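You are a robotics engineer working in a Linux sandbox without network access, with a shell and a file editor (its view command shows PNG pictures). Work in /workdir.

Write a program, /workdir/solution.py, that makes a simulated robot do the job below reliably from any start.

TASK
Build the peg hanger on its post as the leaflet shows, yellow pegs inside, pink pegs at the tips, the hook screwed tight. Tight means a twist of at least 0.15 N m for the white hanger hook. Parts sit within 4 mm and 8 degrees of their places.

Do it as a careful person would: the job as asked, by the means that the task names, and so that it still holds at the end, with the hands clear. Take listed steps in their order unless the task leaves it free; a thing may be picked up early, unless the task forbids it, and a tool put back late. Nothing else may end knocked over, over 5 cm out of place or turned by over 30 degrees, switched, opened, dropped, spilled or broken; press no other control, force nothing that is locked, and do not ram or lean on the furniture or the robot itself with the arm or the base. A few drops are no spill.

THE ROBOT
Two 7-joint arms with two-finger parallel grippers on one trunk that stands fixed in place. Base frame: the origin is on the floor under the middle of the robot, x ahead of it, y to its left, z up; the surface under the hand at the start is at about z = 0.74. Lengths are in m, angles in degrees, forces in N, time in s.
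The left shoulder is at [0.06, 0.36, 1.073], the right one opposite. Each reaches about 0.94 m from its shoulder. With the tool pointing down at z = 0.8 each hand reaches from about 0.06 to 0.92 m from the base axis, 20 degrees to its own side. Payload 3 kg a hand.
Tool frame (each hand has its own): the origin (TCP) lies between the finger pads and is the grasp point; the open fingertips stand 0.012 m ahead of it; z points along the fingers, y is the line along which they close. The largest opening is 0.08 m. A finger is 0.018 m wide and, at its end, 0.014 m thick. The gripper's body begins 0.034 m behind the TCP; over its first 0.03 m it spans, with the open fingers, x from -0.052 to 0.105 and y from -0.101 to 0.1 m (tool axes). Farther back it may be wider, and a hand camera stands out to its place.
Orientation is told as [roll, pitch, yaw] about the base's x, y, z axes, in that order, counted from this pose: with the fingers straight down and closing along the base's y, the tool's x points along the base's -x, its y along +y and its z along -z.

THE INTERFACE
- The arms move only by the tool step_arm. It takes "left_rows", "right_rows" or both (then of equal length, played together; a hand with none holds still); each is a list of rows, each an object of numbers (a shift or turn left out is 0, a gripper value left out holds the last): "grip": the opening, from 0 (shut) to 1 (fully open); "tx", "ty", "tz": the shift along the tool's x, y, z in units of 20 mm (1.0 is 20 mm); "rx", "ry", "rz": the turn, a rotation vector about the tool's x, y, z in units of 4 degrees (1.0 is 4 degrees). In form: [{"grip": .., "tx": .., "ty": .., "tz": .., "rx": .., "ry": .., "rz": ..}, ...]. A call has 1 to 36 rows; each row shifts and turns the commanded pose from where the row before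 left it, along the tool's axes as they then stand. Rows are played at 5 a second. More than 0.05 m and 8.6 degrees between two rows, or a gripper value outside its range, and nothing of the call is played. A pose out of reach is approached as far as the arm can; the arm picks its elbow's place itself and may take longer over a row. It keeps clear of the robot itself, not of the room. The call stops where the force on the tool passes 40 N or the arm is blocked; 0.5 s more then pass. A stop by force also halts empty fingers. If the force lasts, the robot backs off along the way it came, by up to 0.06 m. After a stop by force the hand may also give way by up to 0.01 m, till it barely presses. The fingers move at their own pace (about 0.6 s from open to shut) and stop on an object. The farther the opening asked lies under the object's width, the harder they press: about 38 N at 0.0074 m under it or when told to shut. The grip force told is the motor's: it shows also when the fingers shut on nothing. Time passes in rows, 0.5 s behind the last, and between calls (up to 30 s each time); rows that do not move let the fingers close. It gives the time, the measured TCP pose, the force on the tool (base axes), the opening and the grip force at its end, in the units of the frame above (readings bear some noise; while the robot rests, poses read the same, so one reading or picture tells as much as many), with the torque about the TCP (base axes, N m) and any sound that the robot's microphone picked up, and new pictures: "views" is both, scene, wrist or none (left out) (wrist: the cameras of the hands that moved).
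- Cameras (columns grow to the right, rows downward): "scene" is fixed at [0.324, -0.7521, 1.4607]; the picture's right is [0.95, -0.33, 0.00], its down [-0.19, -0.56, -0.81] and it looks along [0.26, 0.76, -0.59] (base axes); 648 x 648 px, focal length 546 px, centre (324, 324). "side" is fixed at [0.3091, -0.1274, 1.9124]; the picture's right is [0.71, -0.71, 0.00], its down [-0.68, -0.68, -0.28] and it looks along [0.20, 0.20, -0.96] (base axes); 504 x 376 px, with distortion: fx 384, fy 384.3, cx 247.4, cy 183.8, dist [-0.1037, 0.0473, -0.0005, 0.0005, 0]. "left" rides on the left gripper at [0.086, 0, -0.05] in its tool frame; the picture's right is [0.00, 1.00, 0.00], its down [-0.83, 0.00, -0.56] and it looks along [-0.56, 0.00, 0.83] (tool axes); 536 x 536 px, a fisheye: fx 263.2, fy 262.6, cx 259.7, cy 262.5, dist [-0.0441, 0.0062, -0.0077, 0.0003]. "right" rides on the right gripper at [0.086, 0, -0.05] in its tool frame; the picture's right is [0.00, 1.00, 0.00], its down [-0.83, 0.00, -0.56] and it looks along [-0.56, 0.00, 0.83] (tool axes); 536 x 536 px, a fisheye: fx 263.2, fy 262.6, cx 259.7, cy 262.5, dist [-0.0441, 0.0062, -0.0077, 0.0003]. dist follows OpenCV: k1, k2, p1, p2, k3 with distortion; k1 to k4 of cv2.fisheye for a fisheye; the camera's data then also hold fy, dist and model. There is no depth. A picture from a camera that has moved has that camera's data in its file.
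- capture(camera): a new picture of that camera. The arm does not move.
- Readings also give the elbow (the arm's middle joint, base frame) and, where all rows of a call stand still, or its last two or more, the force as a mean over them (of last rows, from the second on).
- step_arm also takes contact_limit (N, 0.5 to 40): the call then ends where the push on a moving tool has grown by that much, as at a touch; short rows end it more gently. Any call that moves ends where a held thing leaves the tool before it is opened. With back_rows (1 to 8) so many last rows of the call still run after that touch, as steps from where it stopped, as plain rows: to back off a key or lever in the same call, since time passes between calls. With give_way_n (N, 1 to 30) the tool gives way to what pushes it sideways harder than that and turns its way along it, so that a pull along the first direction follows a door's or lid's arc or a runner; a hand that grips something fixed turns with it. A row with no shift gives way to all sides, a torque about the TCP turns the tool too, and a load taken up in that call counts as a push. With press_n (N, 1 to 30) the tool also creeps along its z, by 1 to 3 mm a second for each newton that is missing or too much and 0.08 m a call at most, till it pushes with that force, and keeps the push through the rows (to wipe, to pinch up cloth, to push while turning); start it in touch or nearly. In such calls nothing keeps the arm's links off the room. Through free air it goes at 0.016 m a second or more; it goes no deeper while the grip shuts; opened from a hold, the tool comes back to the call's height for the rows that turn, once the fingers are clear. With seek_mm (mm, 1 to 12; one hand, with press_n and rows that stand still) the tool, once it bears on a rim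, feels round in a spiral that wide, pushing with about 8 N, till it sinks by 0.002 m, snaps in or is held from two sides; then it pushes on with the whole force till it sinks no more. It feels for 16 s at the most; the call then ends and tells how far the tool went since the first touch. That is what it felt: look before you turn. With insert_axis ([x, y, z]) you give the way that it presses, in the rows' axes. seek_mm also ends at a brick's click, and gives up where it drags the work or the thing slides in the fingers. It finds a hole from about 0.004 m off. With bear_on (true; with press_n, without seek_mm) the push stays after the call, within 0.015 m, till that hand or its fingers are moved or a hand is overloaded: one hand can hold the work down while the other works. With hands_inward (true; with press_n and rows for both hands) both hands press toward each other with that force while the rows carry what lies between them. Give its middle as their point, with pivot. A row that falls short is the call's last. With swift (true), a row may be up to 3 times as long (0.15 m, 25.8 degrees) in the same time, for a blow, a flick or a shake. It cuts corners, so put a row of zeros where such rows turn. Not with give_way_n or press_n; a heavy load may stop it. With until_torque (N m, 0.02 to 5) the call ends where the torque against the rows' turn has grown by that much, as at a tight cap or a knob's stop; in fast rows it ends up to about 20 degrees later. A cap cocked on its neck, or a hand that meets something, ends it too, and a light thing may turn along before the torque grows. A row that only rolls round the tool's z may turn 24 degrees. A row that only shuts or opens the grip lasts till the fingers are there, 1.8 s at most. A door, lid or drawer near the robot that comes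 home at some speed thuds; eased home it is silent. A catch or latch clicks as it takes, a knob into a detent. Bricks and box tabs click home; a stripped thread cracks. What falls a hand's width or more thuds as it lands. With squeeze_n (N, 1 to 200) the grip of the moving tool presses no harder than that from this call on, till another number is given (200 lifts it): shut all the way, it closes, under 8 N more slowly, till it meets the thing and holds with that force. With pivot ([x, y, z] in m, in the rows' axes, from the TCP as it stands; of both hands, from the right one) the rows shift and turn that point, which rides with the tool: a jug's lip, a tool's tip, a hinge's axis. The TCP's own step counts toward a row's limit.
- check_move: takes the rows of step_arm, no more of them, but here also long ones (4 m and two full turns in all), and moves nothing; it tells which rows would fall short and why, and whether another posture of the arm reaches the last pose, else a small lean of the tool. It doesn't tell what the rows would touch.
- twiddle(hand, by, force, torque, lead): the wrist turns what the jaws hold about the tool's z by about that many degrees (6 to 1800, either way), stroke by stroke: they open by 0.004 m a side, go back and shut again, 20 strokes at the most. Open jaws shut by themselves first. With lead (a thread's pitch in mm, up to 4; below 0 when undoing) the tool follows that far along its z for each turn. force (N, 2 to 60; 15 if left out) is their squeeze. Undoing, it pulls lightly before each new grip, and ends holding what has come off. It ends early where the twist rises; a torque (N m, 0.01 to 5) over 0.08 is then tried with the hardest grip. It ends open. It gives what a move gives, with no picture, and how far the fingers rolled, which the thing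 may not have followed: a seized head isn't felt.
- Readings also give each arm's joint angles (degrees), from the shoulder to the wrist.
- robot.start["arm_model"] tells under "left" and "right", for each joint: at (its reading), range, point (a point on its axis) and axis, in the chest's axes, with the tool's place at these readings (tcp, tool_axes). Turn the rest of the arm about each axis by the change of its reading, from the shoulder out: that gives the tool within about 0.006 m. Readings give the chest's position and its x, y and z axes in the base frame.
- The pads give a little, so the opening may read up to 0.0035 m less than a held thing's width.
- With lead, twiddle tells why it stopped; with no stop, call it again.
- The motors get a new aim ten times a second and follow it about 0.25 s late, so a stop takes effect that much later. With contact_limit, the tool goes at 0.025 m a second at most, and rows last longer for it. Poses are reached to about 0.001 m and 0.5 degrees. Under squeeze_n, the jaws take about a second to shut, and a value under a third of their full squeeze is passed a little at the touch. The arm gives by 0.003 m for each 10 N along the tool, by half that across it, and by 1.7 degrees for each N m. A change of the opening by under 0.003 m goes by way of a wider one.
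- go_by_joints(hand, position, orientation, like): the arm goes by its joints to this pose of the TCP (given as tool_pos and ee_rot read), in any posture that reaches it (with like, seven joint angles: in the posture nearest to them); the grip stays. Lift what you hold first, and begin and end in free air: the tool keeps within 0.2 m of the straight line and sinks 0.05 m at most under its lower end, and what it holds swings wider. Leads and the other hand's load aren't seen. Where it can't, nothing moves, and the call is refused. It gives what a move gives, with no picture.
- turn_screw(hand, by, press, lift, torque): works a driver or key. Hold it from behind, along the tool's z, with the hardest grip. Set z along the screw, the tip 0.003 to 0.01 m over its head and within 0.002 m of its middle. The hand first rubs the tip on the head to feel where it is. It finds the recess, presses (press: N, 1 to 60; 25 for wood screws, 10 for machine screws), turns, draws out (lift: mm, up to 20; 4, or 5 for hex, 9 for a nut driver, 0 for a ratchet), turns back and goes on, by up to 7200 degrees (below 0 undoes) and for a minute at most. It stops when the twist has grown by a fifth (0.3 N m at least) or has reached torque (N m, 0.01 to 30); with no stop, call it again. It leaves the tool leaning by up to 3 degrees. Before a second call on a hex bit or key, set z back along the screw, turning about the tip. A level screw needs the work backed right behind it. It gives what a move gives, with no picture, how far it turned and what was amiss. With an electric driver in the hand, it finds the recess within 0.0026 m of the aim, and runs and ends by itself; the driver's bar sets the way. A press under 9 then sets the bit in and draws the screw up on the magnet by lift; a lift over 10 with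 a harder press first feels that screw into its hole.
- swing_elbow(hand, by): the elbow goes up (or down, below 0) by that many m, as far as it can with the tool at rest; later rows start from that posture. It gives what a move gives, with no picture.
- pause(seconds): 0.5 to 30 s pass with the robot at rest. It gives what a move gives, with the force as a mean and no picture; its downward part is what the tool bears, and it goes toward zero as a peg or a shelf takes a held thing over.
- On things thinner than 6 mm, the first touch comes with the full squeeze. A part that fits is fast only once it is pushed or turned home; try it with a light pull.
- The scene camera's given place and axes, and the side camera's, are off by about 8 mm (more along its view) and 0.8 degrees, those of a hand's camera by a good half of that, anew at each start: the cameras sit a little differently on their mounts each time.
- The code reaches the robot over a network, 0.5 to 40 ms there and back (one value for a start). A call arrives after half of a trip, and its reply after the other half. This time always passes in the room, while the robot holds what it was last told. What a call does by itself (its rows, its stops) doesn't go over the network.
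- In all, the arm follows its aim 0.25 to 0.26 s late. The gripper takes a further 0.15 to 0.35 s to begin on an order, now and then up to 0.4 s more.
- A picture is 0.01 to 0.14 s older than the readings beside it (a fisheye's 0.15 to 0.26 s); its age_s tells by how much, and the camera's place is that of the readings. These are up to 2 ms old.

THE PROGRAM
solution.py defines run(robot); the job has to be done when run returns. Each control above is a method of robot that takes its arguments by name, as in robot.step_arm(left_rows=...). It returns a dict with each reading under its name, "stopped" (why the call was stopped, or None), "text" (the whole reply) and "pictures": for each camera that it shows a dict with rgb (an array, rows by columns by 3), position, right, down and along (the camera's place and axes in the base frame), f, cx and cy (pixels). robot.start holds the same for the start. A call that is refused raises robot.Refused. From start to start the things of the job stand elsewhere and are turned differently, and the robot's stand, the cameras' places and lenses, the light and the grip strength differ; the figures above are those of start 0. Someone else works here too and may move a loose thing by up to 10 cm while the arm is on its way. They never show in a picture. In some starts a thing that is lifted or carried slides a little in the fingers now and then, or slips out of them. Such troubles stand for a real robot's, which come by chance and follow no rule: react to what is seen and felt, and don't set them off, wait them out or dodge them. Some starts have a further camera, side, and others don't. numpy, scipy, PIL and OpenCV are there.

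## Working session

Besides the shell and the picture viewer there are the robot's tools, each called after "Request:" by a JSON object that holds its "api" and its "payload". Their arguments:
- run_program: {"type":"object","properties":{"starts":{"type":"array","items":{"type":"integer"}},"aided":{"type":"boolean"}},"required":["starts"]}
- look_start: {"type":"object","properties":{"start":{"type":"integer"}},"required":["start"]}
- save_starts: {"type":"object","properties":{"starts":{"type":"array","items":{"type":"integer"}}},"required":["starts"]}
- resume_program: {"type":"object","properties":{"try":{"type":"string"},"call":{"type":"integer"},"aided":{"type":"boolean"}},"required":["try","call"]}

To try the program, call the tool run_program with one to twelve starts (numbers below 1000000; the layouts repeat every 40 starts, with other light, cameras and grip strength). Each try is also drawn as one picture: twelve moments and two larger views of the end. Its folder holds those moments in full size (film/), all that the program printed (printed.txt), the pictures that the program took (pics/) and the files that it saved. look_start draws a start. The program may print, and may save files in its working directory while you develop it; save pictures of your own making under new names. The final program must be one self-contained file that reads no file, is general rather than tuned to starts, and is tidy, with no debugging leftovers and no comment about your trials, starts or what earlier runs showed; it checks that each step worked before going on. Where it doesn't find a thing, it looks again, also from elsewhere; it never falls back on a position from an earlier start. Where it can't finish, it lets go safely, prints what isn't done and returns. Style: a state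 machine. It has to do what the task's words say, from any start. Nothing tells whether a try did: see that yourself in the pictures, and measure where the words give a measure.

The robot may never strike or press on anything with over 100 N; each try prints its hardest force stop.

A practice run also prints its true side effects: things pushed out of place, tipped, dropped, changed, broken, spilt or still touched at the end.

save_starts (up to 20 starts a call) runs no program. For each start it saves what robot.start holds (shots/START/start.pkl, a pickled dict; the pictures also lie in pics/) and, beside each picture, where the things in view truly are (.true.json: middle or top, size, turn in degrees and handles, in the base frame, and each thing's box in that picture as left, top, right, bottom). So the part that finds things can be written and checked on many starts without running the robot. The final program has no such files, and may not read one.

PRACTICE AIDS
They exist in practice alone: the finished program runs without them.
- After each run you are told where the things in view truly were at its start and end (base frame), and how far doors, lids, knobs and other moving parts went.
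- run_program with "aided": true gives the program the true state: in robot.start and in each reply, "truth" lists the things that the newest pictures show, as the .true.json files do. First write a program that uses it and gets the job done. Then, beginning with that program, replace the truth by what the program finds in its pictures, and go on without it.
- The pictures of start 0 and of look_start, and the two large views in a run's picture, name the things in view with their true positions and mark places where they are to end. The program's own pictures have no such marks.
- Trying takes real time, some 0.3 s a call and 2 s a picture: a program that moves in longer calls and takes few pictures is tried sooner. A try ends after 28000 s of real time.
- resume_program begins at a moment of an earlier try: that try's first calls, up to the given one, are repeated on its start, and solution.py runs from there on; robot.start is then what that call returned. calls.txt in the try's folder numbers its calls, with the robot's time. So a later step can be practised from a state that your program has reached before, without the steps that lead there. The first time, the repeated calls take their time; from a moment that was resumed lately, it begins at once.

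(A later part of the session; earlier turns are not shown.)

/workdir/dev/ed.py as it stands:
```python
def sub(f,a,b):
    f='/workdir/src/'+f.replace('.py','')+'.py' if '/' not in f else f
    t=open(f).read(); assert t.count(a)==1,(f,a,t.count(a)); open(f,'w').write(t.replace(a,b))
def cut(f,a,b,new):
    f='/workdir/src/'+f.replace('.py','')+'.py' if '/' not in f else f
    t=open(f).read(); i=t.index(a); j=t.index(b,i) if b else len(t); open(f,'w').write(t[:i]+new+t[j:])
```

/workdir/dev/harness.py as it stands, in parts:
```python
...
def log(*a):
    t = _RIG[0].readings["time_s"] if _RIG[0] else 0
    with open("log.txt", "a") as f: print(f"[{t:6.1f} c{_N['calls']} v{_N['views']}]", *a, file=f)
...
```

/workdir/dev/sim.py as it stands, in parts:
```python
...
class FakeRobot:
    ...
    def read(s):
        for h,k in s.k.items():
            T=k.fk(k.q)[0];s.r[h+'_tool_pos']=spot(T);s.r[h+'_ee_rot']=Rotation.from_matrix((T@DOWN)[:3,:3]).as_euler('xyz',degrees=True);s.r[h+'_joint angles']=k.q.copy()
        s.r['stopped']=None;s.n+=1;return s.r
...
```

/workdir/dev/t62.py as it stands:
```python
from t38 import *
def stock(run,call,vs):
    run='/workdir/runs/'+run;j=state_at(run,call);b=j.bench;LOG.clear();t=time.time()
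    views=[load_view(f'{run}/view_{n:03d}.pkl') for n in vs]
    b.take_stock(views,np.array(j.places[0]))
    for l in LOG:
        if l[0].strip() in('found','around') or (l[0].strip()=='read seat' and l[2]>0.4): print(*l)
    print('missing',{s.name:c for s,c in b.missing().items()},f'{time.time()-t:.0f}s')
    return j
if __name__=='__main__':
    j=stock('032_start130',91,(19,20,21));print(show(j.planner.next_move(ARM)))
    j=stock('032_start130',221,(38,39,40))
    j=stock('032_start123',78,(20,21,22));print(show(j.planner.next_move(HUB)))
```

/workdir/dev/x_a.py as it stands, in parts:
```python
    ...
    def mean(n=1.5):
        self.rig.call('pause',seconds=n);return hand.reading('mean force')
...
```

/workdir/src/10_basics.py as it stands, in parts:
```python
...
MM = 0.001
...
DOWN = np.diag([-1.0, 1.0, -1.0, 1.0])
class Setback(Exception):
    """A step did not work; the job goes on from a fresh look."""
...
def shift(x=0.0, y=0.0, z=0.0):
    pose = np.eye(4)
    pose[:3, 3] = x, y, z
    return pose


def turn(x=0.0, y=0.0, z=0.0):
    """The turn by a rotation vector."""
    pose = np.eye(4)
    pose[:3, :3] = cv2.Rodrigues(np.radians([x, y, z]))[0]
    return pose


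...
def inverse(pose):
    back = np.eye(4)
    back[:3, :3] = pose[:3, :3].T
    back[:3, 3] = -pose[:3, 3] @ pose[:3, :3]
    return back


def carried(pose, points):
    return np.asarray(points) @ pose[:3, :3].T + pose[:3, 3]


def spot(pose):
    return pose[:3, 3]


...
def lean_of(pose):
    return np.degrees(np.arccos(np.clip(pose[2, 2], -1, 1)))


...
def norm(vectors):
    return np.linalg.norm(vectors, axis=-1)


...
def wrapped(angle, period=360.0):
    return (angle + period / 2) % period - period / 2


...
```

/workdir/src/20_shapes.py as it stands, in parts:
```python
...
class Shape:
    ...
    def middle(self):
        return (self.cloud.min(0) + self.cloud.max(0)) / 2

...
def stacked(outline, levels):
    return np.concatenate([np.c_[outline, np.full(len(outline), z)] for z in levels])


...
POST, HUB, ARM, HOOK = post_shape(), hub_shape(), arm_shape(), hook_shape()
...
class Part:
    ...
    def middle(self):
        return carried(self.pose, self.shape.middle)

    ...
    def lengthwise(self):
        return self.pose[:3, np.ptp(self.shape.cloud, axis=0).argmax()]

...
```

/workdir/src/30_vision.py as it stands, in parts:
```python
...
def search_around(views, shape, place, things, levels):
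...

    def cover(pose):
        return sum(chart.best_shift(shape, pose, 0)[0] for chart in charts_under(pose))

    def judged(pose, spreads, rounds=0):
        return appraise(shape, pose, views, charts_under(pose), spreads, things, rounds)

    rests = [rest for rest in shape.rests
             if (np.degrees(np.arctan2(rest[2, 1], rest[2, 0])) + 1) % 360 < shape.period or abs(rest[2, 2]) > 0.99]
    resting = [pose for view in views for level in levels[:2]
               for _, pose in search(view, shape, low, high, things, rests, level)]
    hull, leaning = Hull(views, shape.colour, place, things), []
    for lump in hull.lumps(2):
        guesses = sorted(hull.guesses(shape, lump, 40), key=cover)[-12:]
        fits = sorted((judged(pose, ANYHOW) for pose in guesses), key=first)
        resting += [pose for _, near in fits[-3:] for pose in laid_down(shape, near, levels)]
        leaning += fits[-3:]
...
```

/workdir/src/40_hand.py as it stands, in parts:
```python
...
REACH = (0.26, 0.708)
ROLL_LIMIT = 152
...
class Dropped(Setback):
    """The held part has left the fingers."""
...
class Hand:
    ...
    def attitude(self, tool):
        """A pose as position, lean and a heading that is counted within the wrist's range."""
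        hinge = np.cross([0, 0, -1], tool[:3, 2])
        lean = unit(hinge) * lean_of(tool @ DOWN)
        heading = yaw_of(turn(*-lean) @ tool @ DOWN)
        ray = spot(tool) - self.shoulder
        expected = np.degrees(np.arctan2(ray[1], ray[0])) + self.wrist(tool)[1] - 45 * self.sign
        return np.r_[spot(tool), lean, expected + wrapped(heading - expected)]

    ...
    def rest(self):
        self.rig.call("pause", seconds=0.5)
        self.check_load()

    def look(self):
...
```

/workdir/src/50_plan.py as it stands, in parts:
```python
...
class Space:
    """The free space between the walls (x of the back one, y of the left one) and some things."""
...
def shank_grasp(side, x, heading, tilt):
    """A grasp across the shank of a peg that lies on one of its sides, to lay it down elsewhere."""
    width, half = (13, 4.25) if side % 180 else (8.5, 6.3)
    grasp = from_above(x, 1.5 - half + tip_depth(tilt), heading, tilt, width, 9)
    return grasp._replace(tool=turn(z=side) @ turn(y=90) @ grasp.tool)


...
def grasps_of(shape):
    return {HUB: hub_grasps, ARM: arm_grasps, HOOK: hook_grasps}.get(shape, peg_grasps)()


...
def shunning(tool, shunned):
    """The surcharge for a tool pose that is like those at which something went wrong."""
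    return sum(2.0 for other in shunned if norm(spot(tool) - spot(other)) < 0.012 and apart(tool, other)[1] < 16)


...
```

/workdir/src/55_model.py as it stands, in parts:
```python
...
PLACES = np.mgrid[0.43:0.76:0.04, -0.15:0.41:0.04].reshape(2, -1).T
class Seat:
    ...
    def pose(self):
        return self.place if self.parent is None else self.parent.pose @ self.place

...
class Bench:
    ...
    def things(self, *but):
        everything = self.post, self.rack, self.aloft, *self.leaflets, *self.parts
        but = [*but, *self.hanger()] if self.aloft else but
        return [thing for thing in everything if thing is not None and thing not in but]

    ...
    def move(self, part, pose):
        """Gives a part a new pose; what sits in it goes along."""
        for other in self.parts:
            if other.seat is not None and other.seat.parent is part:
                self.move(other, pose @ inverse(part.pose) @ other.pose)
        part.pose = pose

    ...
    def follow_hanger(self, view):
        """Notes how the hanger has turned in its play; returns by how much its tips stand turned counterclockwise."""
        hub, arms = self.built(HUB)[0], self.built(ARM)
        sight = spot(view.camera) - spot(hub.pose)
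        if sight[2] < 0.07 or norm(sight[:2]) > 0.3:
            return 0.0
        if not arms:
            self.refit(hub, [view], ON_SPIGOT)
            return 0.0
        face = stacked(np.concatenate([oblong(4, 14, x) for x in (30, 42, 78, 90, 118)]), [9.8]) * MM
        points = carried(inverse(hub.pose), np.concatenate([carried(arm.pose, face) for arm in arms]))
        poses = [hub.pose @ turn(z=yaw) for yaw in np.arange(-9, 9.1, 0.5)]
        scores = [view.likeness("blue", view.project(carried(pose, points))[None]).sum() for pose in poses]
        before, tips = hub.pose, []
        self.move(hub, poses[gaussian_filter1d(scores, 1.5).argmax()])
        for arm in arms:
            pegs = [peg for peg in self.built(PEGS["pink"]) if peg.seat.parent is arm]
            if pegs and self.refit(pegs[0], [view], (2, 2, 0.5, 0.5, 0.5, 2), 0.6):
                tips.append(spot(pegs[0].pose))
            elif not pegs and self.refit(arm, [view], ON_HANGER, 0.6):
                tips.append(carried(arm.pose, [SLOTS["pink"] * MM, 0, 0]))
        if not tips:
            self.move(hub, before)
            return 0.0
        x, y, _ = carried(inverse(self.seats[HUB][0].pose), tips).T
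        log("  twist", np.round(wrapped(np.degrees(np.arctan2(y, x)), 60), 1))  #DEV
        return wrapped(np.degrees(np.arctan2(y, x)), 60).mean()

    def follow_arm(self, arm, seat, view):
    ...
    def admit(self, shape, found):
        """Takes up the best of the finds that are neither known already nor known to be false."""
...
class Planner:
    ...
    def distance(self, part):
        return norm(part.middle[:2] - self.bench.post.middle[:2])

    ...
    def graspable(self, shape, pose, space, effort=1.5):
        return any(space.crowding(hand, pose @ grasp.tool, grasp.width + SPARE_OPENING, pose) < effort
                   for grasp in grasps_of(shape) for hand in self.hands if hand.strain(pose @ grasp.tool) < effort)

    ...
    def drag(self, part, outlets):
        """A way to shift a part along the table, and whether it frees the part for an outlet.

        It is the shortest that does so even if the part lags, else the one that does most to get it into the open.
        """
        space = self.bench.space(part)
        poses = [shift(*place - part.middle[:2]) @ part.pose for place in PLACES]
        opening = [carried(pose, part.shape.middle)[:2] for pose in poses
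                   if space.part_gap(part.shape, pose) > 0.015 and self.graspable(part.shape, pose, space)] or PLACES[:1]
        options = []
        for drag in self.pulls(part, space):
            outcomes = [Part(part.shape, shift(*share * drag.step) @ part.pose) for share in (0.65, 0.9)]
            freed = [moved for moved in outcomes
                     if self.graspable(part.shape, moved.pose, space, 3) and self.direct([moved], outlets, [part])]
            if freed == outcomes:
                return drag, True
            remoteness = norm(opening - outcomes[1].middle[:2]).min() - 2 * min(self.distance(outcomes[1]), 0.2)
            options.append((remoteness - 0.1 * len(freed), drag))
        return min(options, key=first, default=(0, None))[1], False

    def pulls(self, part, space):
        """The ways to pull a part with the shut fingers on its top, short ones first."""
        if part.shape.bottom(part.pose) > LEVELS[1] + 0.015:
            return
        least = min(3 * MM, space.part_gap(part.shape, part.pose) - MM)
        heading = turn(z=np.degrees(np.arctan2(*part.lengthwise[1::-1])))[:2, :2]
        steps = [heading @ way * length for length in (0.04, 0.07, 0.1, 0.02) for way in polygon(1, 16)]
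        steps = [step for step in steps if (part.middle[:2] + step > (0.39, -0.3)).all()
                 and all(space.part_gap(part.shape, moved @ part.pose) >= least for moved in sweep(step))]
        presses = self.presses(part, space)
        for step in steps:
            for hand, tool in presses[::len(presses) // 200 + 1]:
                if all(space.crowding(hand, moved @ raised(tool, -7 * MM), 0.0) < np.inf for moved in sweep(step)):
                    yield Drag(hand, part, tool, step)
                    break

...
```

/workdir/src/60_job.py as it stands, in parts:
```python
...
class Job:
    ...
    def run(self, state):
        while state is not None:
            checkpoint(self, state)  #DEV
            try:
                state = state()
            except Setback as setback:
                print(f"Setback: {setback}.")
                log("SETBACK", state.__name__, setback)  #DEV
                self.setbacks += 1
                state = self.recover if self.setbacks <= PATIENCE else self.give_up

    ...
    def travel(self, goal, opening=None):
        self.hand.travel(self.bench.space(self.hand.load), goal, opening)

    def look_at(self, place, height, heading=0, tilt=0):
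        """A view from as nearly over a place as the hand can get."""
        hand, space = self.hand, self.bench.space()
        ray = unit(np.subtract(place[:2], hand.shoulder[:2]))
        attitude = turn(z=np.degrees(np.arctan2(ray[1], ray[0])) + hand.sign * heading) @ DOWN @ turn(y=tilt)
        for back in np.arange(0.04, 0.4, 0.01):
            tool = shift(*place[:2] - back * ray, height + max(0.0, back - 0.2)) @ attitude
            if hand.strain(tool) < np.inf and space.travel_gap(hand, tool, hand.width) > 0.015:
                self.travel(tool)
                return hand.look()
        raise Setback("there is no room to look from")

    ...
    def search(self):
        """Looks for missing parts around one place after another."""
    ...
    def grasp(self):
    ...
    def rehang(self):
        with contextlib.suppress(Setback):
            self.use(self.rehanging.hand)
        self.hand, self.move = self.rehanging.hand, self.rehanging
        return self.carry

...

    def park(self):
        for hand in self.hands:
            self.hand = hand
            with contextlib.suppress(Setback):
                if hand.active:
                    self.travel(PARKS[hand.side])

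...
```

Request:
{"api": "resume_program", "payload": {"try": "035_start26", "call": 141}}

```text
start 26: the program ran to its end; ended at 281 s after 29 calls; force stops 0; side effects: none; picture: runs/037_start26/film.png
truly, at the start (base frame, m): white hanger hub middle [0.834, -0.193, 0.765], turned -93.0 degrees; blue hanger arm middle [0.801, 0.128, 0.75], turned 169.0 degrees; yellow hanger peg middle [0.579, -0.082, 0.778], turned -112.0 degrees; pink hanger peg middle [0.561, -0.128, 0.778], turned -112.0 degrees; blue hanger arm middle [0.535, 0.164, 0.75], turned 153.0 degrees; yellow hanger peg middle [0.585, -0.192, 0.778], turned -112.0 degrees; pink hanger peg middle [0.622, -0.099, 0.778], turned -112.0 degrees; blue hanger arm middle [0.602, 0.292, 0.75], turned -150.0 degrees; yellow hanger peg middle [0.542, -0.175, 0.778], turned -112.0 degrees; pink hanger peg middle [0.604, -0.145, 0.778], turned -112.0 degrees; blue hanger arm middle [0.789, -0.05, 0.75], turned -87.0 degrees; yellow hanger peg middle [0.646, -0.163, 0.778], turned -112.0 degrees; pink hanger peg middle [0.665, -0.116, 0.778], turned -112.0 degrees; blue hanger arm middle [0.721, 0.199, 0.75], turned 172.0 degrees; yellow hanger peg middle [0.628, -0.209, 0.778], turned -112.0 degrees; pink hanger peg middle [0.67, -0.226, 0.778], turned -112.0 degrees
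truly, at the end (base frame, m): white hanger hub middle [0.71, 0.05, 0.843], turned -90.0 degrees; blue hanger arm middle [0.75, 0.289, 0.75], turned -120.0 degrees; yellow hanger peg middle [0.579, -0.082, 0.778], turned -112.0 degrees; pink hanger peg middle [0.561, -0.128, 0.778], turned -112.0 degrees; blue hanger arm middle [0.535, 0.164, 0.75], turned 153.0 degrees; yellow hanger peg middle [0.585, -0.192, 0.778], turned -112.0 degrees; pink hanger peg middle [0.622, -0.099, 0.778], turned -112.0 degrees; blue hanger arm middle [0.602, 0.292, 0.75], turned -150.0 degrees; yellow hanger peg middle [0.542, -0.175, 0.778], turned -112.0 degrees; pink hanger peg middle [0.604, -0.145, 0.778], turned -112.0 degrees; blue hanger arm middle [0.429, 0.051, 0.75], turned 0.0 degrees; yellow hanger peg middle [0.646, -0.163, 0.778], turned -112.0 degrees; pink hanger peg middle [0.665, -0.116, 0.778], turned -112.0 degrees; blue hanger arm middle [0.63, 0.003, 0.844], turned -150.0 degrees; yellow hanger peg middle [0.628, -0.209, 0.778], turned -112.0 degrees; pink hanger peg middle [0.67, -0.226, 0.778], turned -112.0 degrees
stopped after recovery
```

```bash
cd /workdir; d=$(ls -d runs/037*); grep -v "STATE\|refit hub" $d/log.txt | cut -c1-130 | head -50
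```

```text
[ 252.7 c143 v1]   hold [ 0.  -0.   0.   0.2 -0.4  0.4] 0.94
[ 254.1 c144 v1]     slide 26.0 [-0.3 -1.1 27.1] [-0.4 -0.4  0.4] False
[ 258.3 c149 v1]     slide 13.0 [-0.1 -0.7 13.9] [0.5 0.2 2.2] False
[ 259.6 c150 v1]     slide 3 [-0.  -0.3  2.7] [-0.  -0.6  1. ] False
[ 261.0 c151 v1]     slide -1 [ 0.8  0.9 -0.5] [ 0.3 -0.4  2.7] False
[ 261.0 c151 v1]   lowered to -0.5
[ 261.0 c151 v1]   inserted to -0.5
[ 262.0 c153 v2]   hold [  0.4   0.    0.   -0.  -10.6  -0.1] 0.91
[ 266.1 c156 v3]   hold [ 0.1 -0.   0.   0.  -0.1 -0.1] 0.89
[ 268.0 c157 v3]     slide 26.0 [ 0.2 -0.4 25.9] [-0.1 -0.5  0.4] False
[ 273.4 c162 v3]     slide 13.0 [ 0.4  0.6 12. ] [2.4 1.8 0.6] False
[ 274.7 c163 v3]     slide 3 [-0.3 -0.4  2.6] [-0.   0.1  1.3] False
[ 276.1 c164 v3]     slide -1 [-0.2 -0.2 -1. ] [ 0.4 -0.1 -0.1] False
[ 276.1 c164 v3]   lowered to -1.0
[ 276.1 c164 v3]   inserted to -1.0
[ 277.1 c166 v4]   hold [ 0.2  0.  -0.3  0.  -0.8 -0.1] 0.84
[ 281.2 c170 v5]   refit arm [679.6  31.5 836.7] [-150.2    2.8   -0.4] moved [0.9 2.1] match 0.91
[ 281.2 c170 v5]   seated [-0.9 -0.1  0.3] [-0.4  2.7 -0.4]
```

```bash
cd /workdir; d=runs/032_start128; awk '/ c5(2[0-9]|3[0-9]|4[0-9]) /' $d/log.txt | grep -v "read seat" | cut -c1-200 | tail -26; cat dev/build.py; python dev/build.py final; awk 'length>120' solution.py | wc -l;  awk 'length>120{print FILENAME":"FNR": "length}' src/*.py | head -0; python -m pyflakes solution.py 2>&1 | head; sed -n '1,116p' src/10_basics.py
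```

```text
[1063.9 c523 v88]   refit arm [658.7  64.5 835.9] [-93.    2.6   0.1] moved [0.6 0.2] match 0.92
[1063.9 c523 v88]   twist [-3.  -3.2 -3.2 -3.2 -2.8]
[1063.9 c523 v88]   hanger [-0.2 -0.2 -0.2] [-2.7 -0.3 -0.1] 0.87
[1063.9 c523 v88] STATE search 08:07:22
[1063.9 c523 v88] STATE choose 08:07:22
[1063.9 c523 v88] move right arm [440.  249.9 750.4] [ 84.2 -89.9 -84.2] -> [485.8 250.  740. ] [180.   0.   0.] cost 5.6 grasp [45.  0. 16.] [ -0.  20. 180.]
[1063.9 c523 v88] STATE approach 08:07:26
[1073.3 c526 v89]   side up [np.float64(0.71), np.float64(0.49)]
[1073.3 c526 v89]   refit arm [441.3 250.5 750.6] [ 82.9 -89.9 -84.2] moved [1.5 1.3] match 0.71
[1073.3 c526 v89] STATE grasp 08:07:36
[1080.2 c533 v89]   grip 0.0148 [-0.   0.4 -0.3]
[1081.3 c534 v89] STATE carry 08:07:44
[1087.4 c535 v89] STATE insert 08:07:54
[1088.5 c537 v90]   hold [-0.3  0.2 -0.9  0.1 -0.3 -0. ] 0.61
[1090.1 c538 v90]     slide 8.0 [-0.   0.2  7.9] [-0.2 -0.1 -1.1] False
[1092.8 c541 v90]     slide -1 [ 0.3 -0.2  0.2] [ 0.9 -0.6  2.6] False
[1092.8 c541 v90]   lowered to 0.2
[1092.8 c541 v90]   inserted to 0.2
[1092.8 c541 v90] STATE release 08:08:03
[1093.8 c542 v90]   STOPPED stopped in row 1 (right hand): the force on the tool passed its limit at 40 N (the readings are from after the stop); the commanded pose is now the measured one
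[1094.9 c543 v90] STATE search 08:08:05
[1094.9 c543 v90] STATE choose 08:08:05
[1094.9 c543 v90] move left arm [486.1 249.8 740. ] [ 1.797e+02 -1.000e-01 -1.000e-01] -> [690.2  80.2 835.6] [-32.7   0.    0. ] cost 2.0 grasp [25.   0.  13.5] [180.   0. 180.]
[1094.9 c543 v90] STATE approach 08:08:05
[1098.9 c545 v90] swing right 3 1.25 0.61
[1103.8 c548 v90] swing left 2 1.76 0.28
import glob,sys,re,base64,zlib
def source(dev=True):
    t=''.join(open(f).read() for f in sorted(glob.glob('/workdir/src/*.py')))
    if not dev: t=''.join(l for l in t.splitlines(True) if not l.rstrip().endswith('#DEV'))
    return t
if __name__=='__main__':
    # final | dev [extra.py] [state.pkl]
    if sys.argv[1]=='final': t=source(False)
    else:
        t=source(True)+open('/workdir/dev/harness.py').read()
        for a in sys.argv[1:]:
            if a.endswith('.pkl'):
                n=int(re.search(r'state_(\d+)',a).group(1))
                t+=f'\n_DATA={base64.b64encode(zlib.compress(open(a,"rb").read()))!r}\ndef resumed(robot): return restore(robot,_DATA,{n})\ndef run(robot):\n    job,name=resumed(robot) if robot.start["time_s"]>1 else (Job(robot),"survey")\n    job.run(getattr(job,name))\n'
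        for a in sys.argv[1:]:
            if a.endswith('.py'): t+=open(a).read()
    open('/workdir/solution.py','w').write(t); compile(t,'solution.py','exec'); print(len(t.splitlines()),'lines')
2478 lines
9
python3.13: No module named pyflakes
"""Builds the peg hanger on its post: hub, six arms, hook, yellow pegs, pink pegs.

The hand cameras are calibrated on the post and find every part by fitting its outline.
A state machine (class Job) then takes one part at a time from where it lies to its seat.
Lengths are in metres and angles in degrees; shapes are drawn in millimetres.
"""
import collections
import contextlib
import functools
import itertools

import cv2
import numpy as np
from scipy.ndimage import gaussian_filter, gaussian_filter1d, label, maximum_filter1d
from scipy.optimize import least_squares
from scipy.spatial import ConvexHull
from scipy.spatial.transform import Rotation

MM = 0.001
TABLE = 0.74
EYE = np.eye(4)
DOWN = np.diag([-1.0, 1.0, -1.0, 1.0])


class Setback(Exception):
    """A step did not work; the job goes on from a fresh look."""


# ---------------------------------------------------------------- poses (4 x 4 matrices)

def shift(x=0.0, y=0.0, z=0.0):
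    pose = np.eye(4)
    pose[:3, 3] = x, y, z
    return pose


def turn(x=0.0, y=0.0, z=0.0):
    """The turn by a rotation vector."""
    pose = np.eye(4)
    pose[:3, :3] = cv2.Rodrigues(np.radians([x, y, z]))[0]
    return pose


def swing(start, end):
    """The least turn that takes one direction to another."""
    hinge = np.cross(start, end) + [1e-9, 0, 0]
    return turn(*unit(hinge) * np.degrees(np.arctan2(norm(hinge), np.dot(start, end))))


def framed(origin, axes):
    pose = shift(*origin)
    pose[:3, :3] = Rotation.from_matrix(np.transpose(axes)).as_matrix()
    return pose


def inverse(pose):
    back = np.eye(4)
    back[:3, :3] = pose[:3, :3].T
    back[:3, 3] = -pose[:3, 3] @ pose[:3, :3]
    return back


def carried(pose, points):
    return np.asarray(points) @ pose[:3, :3].T + pose[:3, 3]


def spot(pose):
    return pose[:3, 3]


def rotation_of(pose):
    return Rotation.from_matrix(pose[:3, :3]).as_rotvec(degrees=True)


def yaw_of(pose):
    return np.degrees(np.arctan2(pose[1, 0], pose[0, 0]))


def lean_of(pose):
    return np.degrees(np.arccos(np.clip(pose[2, 2], -1, 1)))


def plumbed(tool):
    """A tool pose turned about its origin, by the least angle, to point straight down."""
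    return shift(*spot(tool)) @ swing(tool[:3, 2], [0, 0, -1]) @ shift(*-spot(tool)) @ tool


def raised(pose, height):
    return shift(z=height) @ pose


def nudged(pose, by):
    """The pose after a shift (mm) and a turn in its own axes."""
    return pose @ shift(*np.multiply(by[:3], MM)) @ turn(*by[3:6])


def apart(one, other):
    """The distance and the angle between two poses."""
    step = inverse(one) @ other
    return norm(spot(step)), norm(rotation_of(step))


def norm(vectors):
    return np.linalg.norm(vectors, axis=-1)


def unit(vectors):
    return vectors / (norm(vectors)[..., None] + 1e-12)


def wrapped(angle, period=360.0):
    return (angle + period / 2) % period - period / 2


def first(item):
    return item[0]
```

```bash
cd /workdir; cat > dev/unused.py <<'E'
import ast,collections,re
src=open('/workdir/solution.py').read();t=ast.parse(src)
uses=collections.Counter()
for n in ast.walk(t):
    if isinstance(n,ast.Name) and isinstance(n.ctx,ast.Load): uses[n.id]+=1
    if isinstance(n,ast.Attribute) and isinstance(n.ctx,ast.Load): uses[n.attr]+=1
for n in ast.walk(t):
    names=[]
    if isinstance(n,(ast.FunctionDef,ast.ClassDef)): names=[n.name]
    if isinstance(n,ast.Name) and isinstance(n.ctx,ast.Store): names=[n.id]
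    if isinstance(n,ast.Attribute) and isinstance(n.ctx,ast.Store): names=[n.attr]
    if isinstance(n,ast.alias): names=[n.asname or n.name]
    for x in names:
        if not uses[x] and not x.startswith('_'): print('unused',x,n.lineno)
for f in ast.walk(t):
    if isinstance(f,ast.FunctionDef):
        loads={n.id for n in ast.walk(f) if isinstance(n,ast.Name) and isinstance(n.ctx,ast.Load)}
        stores={n.id for n in ast.walk(f) if isinstance(n,ast.Name) and isinstance(n.ctx,ast.Store)}|{a.arg for a in f.args.args}
        for x in stores-loads-{'_','self'}: print('local unused',f.name,x)
for i,l in enumerate(src.splitlines(),1):
    if len(l)>120: print(i,len(l),l)
print([ (i,l) for i,l in enumerate(src.splitlines(),1) if '#' in l and '# ---' not in l])
E
python dev/unused.py; grep -n "Dropped" solution.py
```

```text
163 122         points = np.r_[stacked(ring, levels), stacked(np.concatenate(lid), [bottom, top] if len(outline) > 12 else [top])]
955 126         return sum(max(0.0, term) for term in ((stretch - REACH[1]) / 0.02 + 2, (abs(roll) - ROLL_LIMIT) / 20 + 1, bend / 10))
1388 123     shank = [shank_grasp(*choice) for choice in itertools.product(headings, (15, 27, 42), (0, 180), (0, 25, -25, 45, -45))]
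1670 129                 self.admit(shape, [item for view in views for item in search(view, shape, low, high, self.things(), most=count)])
1819 125             if self.graspable(part.shape, part.pose, Space(self.bench.walls, self.bench.things(part, move.part) + [placed])):
1843 121                    if space.part_gap(part.shape, pose) > 0.015 and self.graspable(part.shape, pose, space)] or PLACES[:1]
1885 121         grasps = [grasp for grasp in grasps_of(handle.shape) if lean_of(grasp.tool @ DOWN) < 45 and grasp.width > 8 * MM]
1925 121                 cost += 5 * norm(spot(tool) - spot(hand.pose)) + shunning(tool, self.shunned) + 4 * (stop.parent is None)
2268 121         self.travel(shift(*aside) @ turn(z=-np.degrees(np.arctan2(ray[1], ray[0]))) @ shift(*-spot(hand.aim)) @ hand.aim)
[]
831:class Dropped(Setback):
1009:            raise Dropped(f"the {self.load.shape.name} slipped out")
```

```bash
cd /workdir; cat > /tmp/e5.py <<'E'
from ed import *
sub('40_hand','''class Dropped(Setback):
    """The held part has left the fingers."""


''','')
sub('40_hand','raise Dropped(','raise Setback(')
sub('20_shapes','''        points = np.r_[stacked(ring, levels), stacked(np.concatenate(lid), [bottom, top] if len(outline) > 12 else [top])]
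''','''        faces = [bottom, top] if len(outline) > 12 else [top]
        points = np.r_[stacked(ring, levels), stacked(np.concatenate(lid), faces)]
''')
sub('40_hand','''        return sum(max(0.0, term) for term in ((stretch - REACH[1]) / 0.02 + 2, (abs(roll) - ROLL_LIMIT) / 20 + 1, bend / 10))
''','''        terms = (stretch - REACH[1]) / 0.02 + 2, (abs(roll) - ROLL_LIMIT) / 20 + 1, bend / 10
        return sum(max(0.0, term) for term in terms)
''')
sub('50_plan','''    shank = [shank_grasp(*choice) for choice in itertools.product(headings, (15, 27, 42), (0, 180), (0, 25, -25, 45, -45))]
''','''    shank = [shank_grasp(side, x, heading, tilt)
             for side in headings for x in (15, 27, 42) for heading in (0, 180) for tilt in (0, 25, -25, 45, -45)]
''')
sub('55_model','''                self.admit(shape, [item for view in views for item in search(view, shape, low, high, self.things(), most=count)])
''','''                self.admit(shape, [item for view in views
                                   for item in search(view, shape, low, high, self.things(), most=count)])
''')
sub('55_model','''            if self.graspable(part.shape, part.pose, Space(self.bench.walls, self.bench.things(part, move.part) + [placed])):
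''','''            afterwards = Space(self.bench.walls, self.bench.things(part, move.part) + [placed])
            if self.graspable(part.shape, part.pose, afterwards):
''')
sub('55_model','''self.graspable(part.shape, pose, space)] or PLACES[:1]
''','''self.graspable(part.shape, pose, space)]
''')
sub('55_model','''            remoteness = norm(opening - outcomes[1].middle[:2]).min() - 2 * min(self.distance(outcomes[1]), 0.2)
''','''            remoteness = norm((opening or PLACES[:1]) - outcomes[1].middle[:2]).min()
            remoteness -= 2 * min(self.distance(outcomes[1]), 0.2)
''')
sub('55_model','''        grasps = [grasp for grasp in grasps_of(handle.shape) if lean_of(grasp.tool @ DOWN) < 45 and grasp.width > 8 * MM]
''','''        grasps = [grasp for grasp in grasps_of(handle.shape)
                  if lean_of(grasp.tool @ DOWN) < 45 and grasp.width > 8 * MM]
''')
sub('55_model','''                cost += 5 * norm(spot(tool) - spot(hand.pose)) + shunning(tool, self.shunned) + 4 * (stop.parent is None)
''','''                cost += 5 * norm(spot(tool) - spot(hand.pose)) + 4 * (stop.parent is None)
                cost += shunning(tool, self.shunned)
''')
sub('60_job','''        self.travel(shift(*aside) @ turn(z=-np.degrees(np.arctan2(ray[1], ray[0]))) @ shift(*-spot(hand.aim)) @ hand.aim)
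''','''        self.travel(shift(*aside) @ turn(z=-bearing(ray)) @ shift(*-spot(hand.aim)) @ hand.aim)
''')
sub('10_basics','''def yaw_of(pose):
    return np.degrees(np.arctan2(pose[1, 0], pose[0, 0]))
''','''def bearing(ray):
    return np.degrees(np.arctan2(ray[1], ray[0]))


def yaw_of(pose):
    return bearing(pose[:, 0])
''')
sub('60_job','attitude = turn(z=np.degrees(np.arctan2(ray[1], ray[0])) + hand.sign * heading)','attitude = turn(z=bearing(ray) + hand.sign * heading)')
sub('40_hand','expected = np.degrees(np.arctan2(ray[1], ray[0])) + self.wrist','expected = bearing(ray) + self.wrist')
sub('55_model','turn(z=np.degrees(np.arctan2(*part.lengthwise[1::-1])))','turn(z=bearing(part.lengthwise))')
sub('30_vision','''             if (np.degrees(np.arctan2(rest[2, 1], rest[2, 0])) + 1) % 360''','''             if (bearing(rest[2]) + 1) % 360''')
sub('55_model','''        x, y, _ = carried(inverse(self.seats[HUB][0].pose), tips).T
        log("  twist", np.round(wrapped(np.degrees(np.arctan2(y, x)), 60), 1))  #DEV
        return wrapped(np.degrees(np.arctan2(y, x)), 60).mean()
''','''        twists = wrapped(bearing(carried(inverse(self.seats[HUB][0].pose), tips).T), 60)
        log("  twist", np.round(twists, 1))  #DEV
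        return twists.mean()
''')
# a computation that fails on a poor picture is a setback like any other
sub('10_basics','''    """A step did not work; the job goes on from a fresh look."""
''','''    """A step did not work; the job goes on from a fresh look."""


MISHAPS = Setback, LookupError, ValueError
''')
sub('60_job','except Setback as setback:','except MISHAPS as setback:')
t=open('/workdir/src/60_job.py').read(); i=t.index('    def park(self):')
open('/workdir/src/60_job.py','w').write(t[:i]+t[i:].replace('contextlib.suppress(Setback)','contextlib.suppress(*MISHAPS)'))
sub('60_job','''                log("SETBACK", state.__name__, setback)  #DEV
''','''                log("SETBACK", state.__name__, setback, "" if isinstance(setback, Setback) else "EXCEPTION " + __import__("traceback").format_exc())  #DEV
''')
E
PYTHONPATH=dev python /tmp/e5.py; python dev/build.py final; python dev/unused.py; cd dev; export OMP_NUM_THREADS=1 OPENBLAS_NUM_THREADS=1; (time python t62.py) 2>&1 | tail -12; cat simall.sh; sed -n '1,60p' sim.py | cut -c1-170
```

```text
2489 lines
[]
move left cost 0.4 grasp lean 0 w16 tool lean 6 -> hub[690.6  67.5 836. ] [29.9  0.   0. ]
  read seat arm 0.8 [-0.5  0.4  9.4] [ 1.3  5.9 -0.8]
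  read seat arm 0.91 [-0.4  0.8  0.8] [ 1.1  2.3 -0.6]
missing {} 1s
  around hub [(0.49, [693.0, -0.0, 782.0]), (0.28, [709.0, -26.0, 793.0])]
  found hub [693.5  -0.  782.1] [ 50.8 -41.8  62.3] 0.49
missing {} 20s
move right cost 2.1 grasp lean 20 w11 tool lean 51 -> post[660.1  49.7 817.6] [90.  0.  0.]

real	0m23.459s
user	0m23.153s
sys	0m0.280s
export OMP_NUM_THREADS=1 OPENBLAS_NUM_THREADS=1
cd /workdir/dev
python sim.py 0 1 2 3 4 5 6 7 8 9 > s1.txt 2>&1 &
python sim.py 10 11 12 13 14 15 16 17 18 19 > s2.txt 2>&1; wait; cat s1.txt s2.txt
from ik import *
import sys,os
L=pickle.load(open('/workdir/dev/layouts.pkl','rb'))
SH={'hub':HUB,'arm':ARM,'hook':HOOK}
class FakeRobot:
    class Refused(Exception): pass
    def __init__(s,start):
        s.start=s.r=dict(start);s.k={h:Kin(start,h) for h in('left','right')};s.aim={h:s.k[h].fk(s.k[h].q)[0] for h in s.k};s.stat={h:[] for h in s.k};s.n=0;s.sw=0;s.dev=
    def read(s):
        for h,k in s.k.items():
            T=k.fk(k.q)[0];s.r[h+'_tool_pos']=spot(T);s.r[h+'_ee_rot']=Rotation.from_matrix((T@DOWN)[:3,:3]).as_euler('xyz',degrees=True);s.r[h+'_joint angles']=k.q.copy(
        s.r['stopped']=None;s.n+=1;return s.r
    def note(s,h): k=s.k[h];s.stat[h].append([k.elbow()[1],abs(k.swivel()),abs(k.q[0]),np.delete(np.minimum(k.q-k.rng[:,0],k.rng[:,1]-k.q),3).min(),apart(k.fk(k.q)[0],s.a
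    def step_arm(s,**a):
        for h in s.k:
            for r in a.get(h+'_rows',()):
                v=np.array([r.get(x,0) for x in ROW_KEYS]);A=s.aim[h];s.aim[h]=A@shift(*v[:3]*.02)@turn(*v[3:]*4)
                s.k[h].goto(A@shift(*v[:3]*.01)@turn(*v[3:]*2));s.k[h].goto(s.aim[h]);s.note(h)
                if 'grip' in r: s.r[h+'_gripper_width']=max(.01,r['grip']*.08)
        return s.read()
    def go_by_joints(s,hand,position,orientation,like):
        k=s.k[hand];q0=k.q;k.q=np.array(like);k.goto(s.aim[hand]);s.sw+=1;s.dev=max(s.dev,apart(k.fk((q0+k.q)/2)[0],s.aim[hand])[0]);s.note(hand);return s.read()
    def report(s,wall):
        o=''
        for h,v in s.stat.items():
            v=np.array(v or [[0]*5]);o+=f' |{h[0]}'+(f' wall {(wall-v[:,0].max())*1e3:.0f}' if h=='left' else '')+f' sw {v[:,1].max():.0f} q1 {v[:,2].max():.0f} marg {v[:
        return o+f' | swings {s.sw} dev {s.dev*1e3:.0f} calls {s.n}'
def make(k,L=L):
    s=pickle.load(open(f'/workdir/shots/{k%20}/start.pkl','rb'));rig=Rig(FakeRobot(s))
    hands=[Hand(rig,h) for h in('left','right')];b=Bench();b.walls=L[k]['walls'];b.leaflets=[Part(LEAFLET,P) for P in L[k]['leaflets']]
    for n,P in L[k]['parts']:
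        if n=='post': b.set_post(P)
        elif n=='rack': b.set_rack(P if abs(yaw_of(P))<90 else P@turn(z=180))
        else: b.parts.append(Part(SH[n],P))
    for h,c in zip(b.holes,'YPYYPPYYPPPY'): b.parts.append(Part(PEGS['yellow' if c=='Y' else 'pink'],h.pose,h))
    return b,hands
def sim(k,L=L,routes=True):
    b,hands=make(k,L);pl=Planner(b,hands);out=[];t=time.time();paths={h.side:[('start',[h.aim])] for h in hands}
    towed=False
    for n in range(40):
        sh=b.next_shape()
        if sh is None: break
        if sh in PEGS.values() and not towed:
            m=pl.tow()
            if m:
                towed=True;step=m.tow;b.move(b.rack,shift(*step)@b.rack.pose);out.append(f'TOW{m.hand.side[0]}{(step*1000).round()}({m.cost:.0f})');continue
        m=pl.next_move(sh)
        if m and not isinstance(m,Drag) and m.part.seat is m.seat: out.append('HOIST');break
        if isinstance(m,Drag):
            d=m
            if d:
                out.append(f'DRAG{d.hand.side[0]}{(d.part.middle*1000).round()}{(d.step*1000).round()}/{lean_of(d.tool@DOWN):.0f}');pl.shunned.append(d.tool)
                if routes:
                    h=d.hand
                    for o in hands:
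                        if o is not h and o.active: o.travel(b.space(),PARKS[o.side],.03)
                        o.active=o is h
                    try: h.travel(b.space(),backed(d.tool,EYE,HOVER),0.0)
                    except Setback as e: out.append('!'+str(e))
                    for T in (d.tool,shift(*d.step)@d.tool,raised(shift(*d.step)@d.tool,HOVER)): h.play(h.line(h.aim,T))
```

```bash
cd /workdir; python dev/build.py final; cp solution.py dev/final_a.py; cp -r src src_final_a; md5sum solution.py; grep -c "DEV\|log(" solution.py
```

```text
2489 lines
f4e437ff985bdaa57d3b60bf1ded649d  solution.py
2
```

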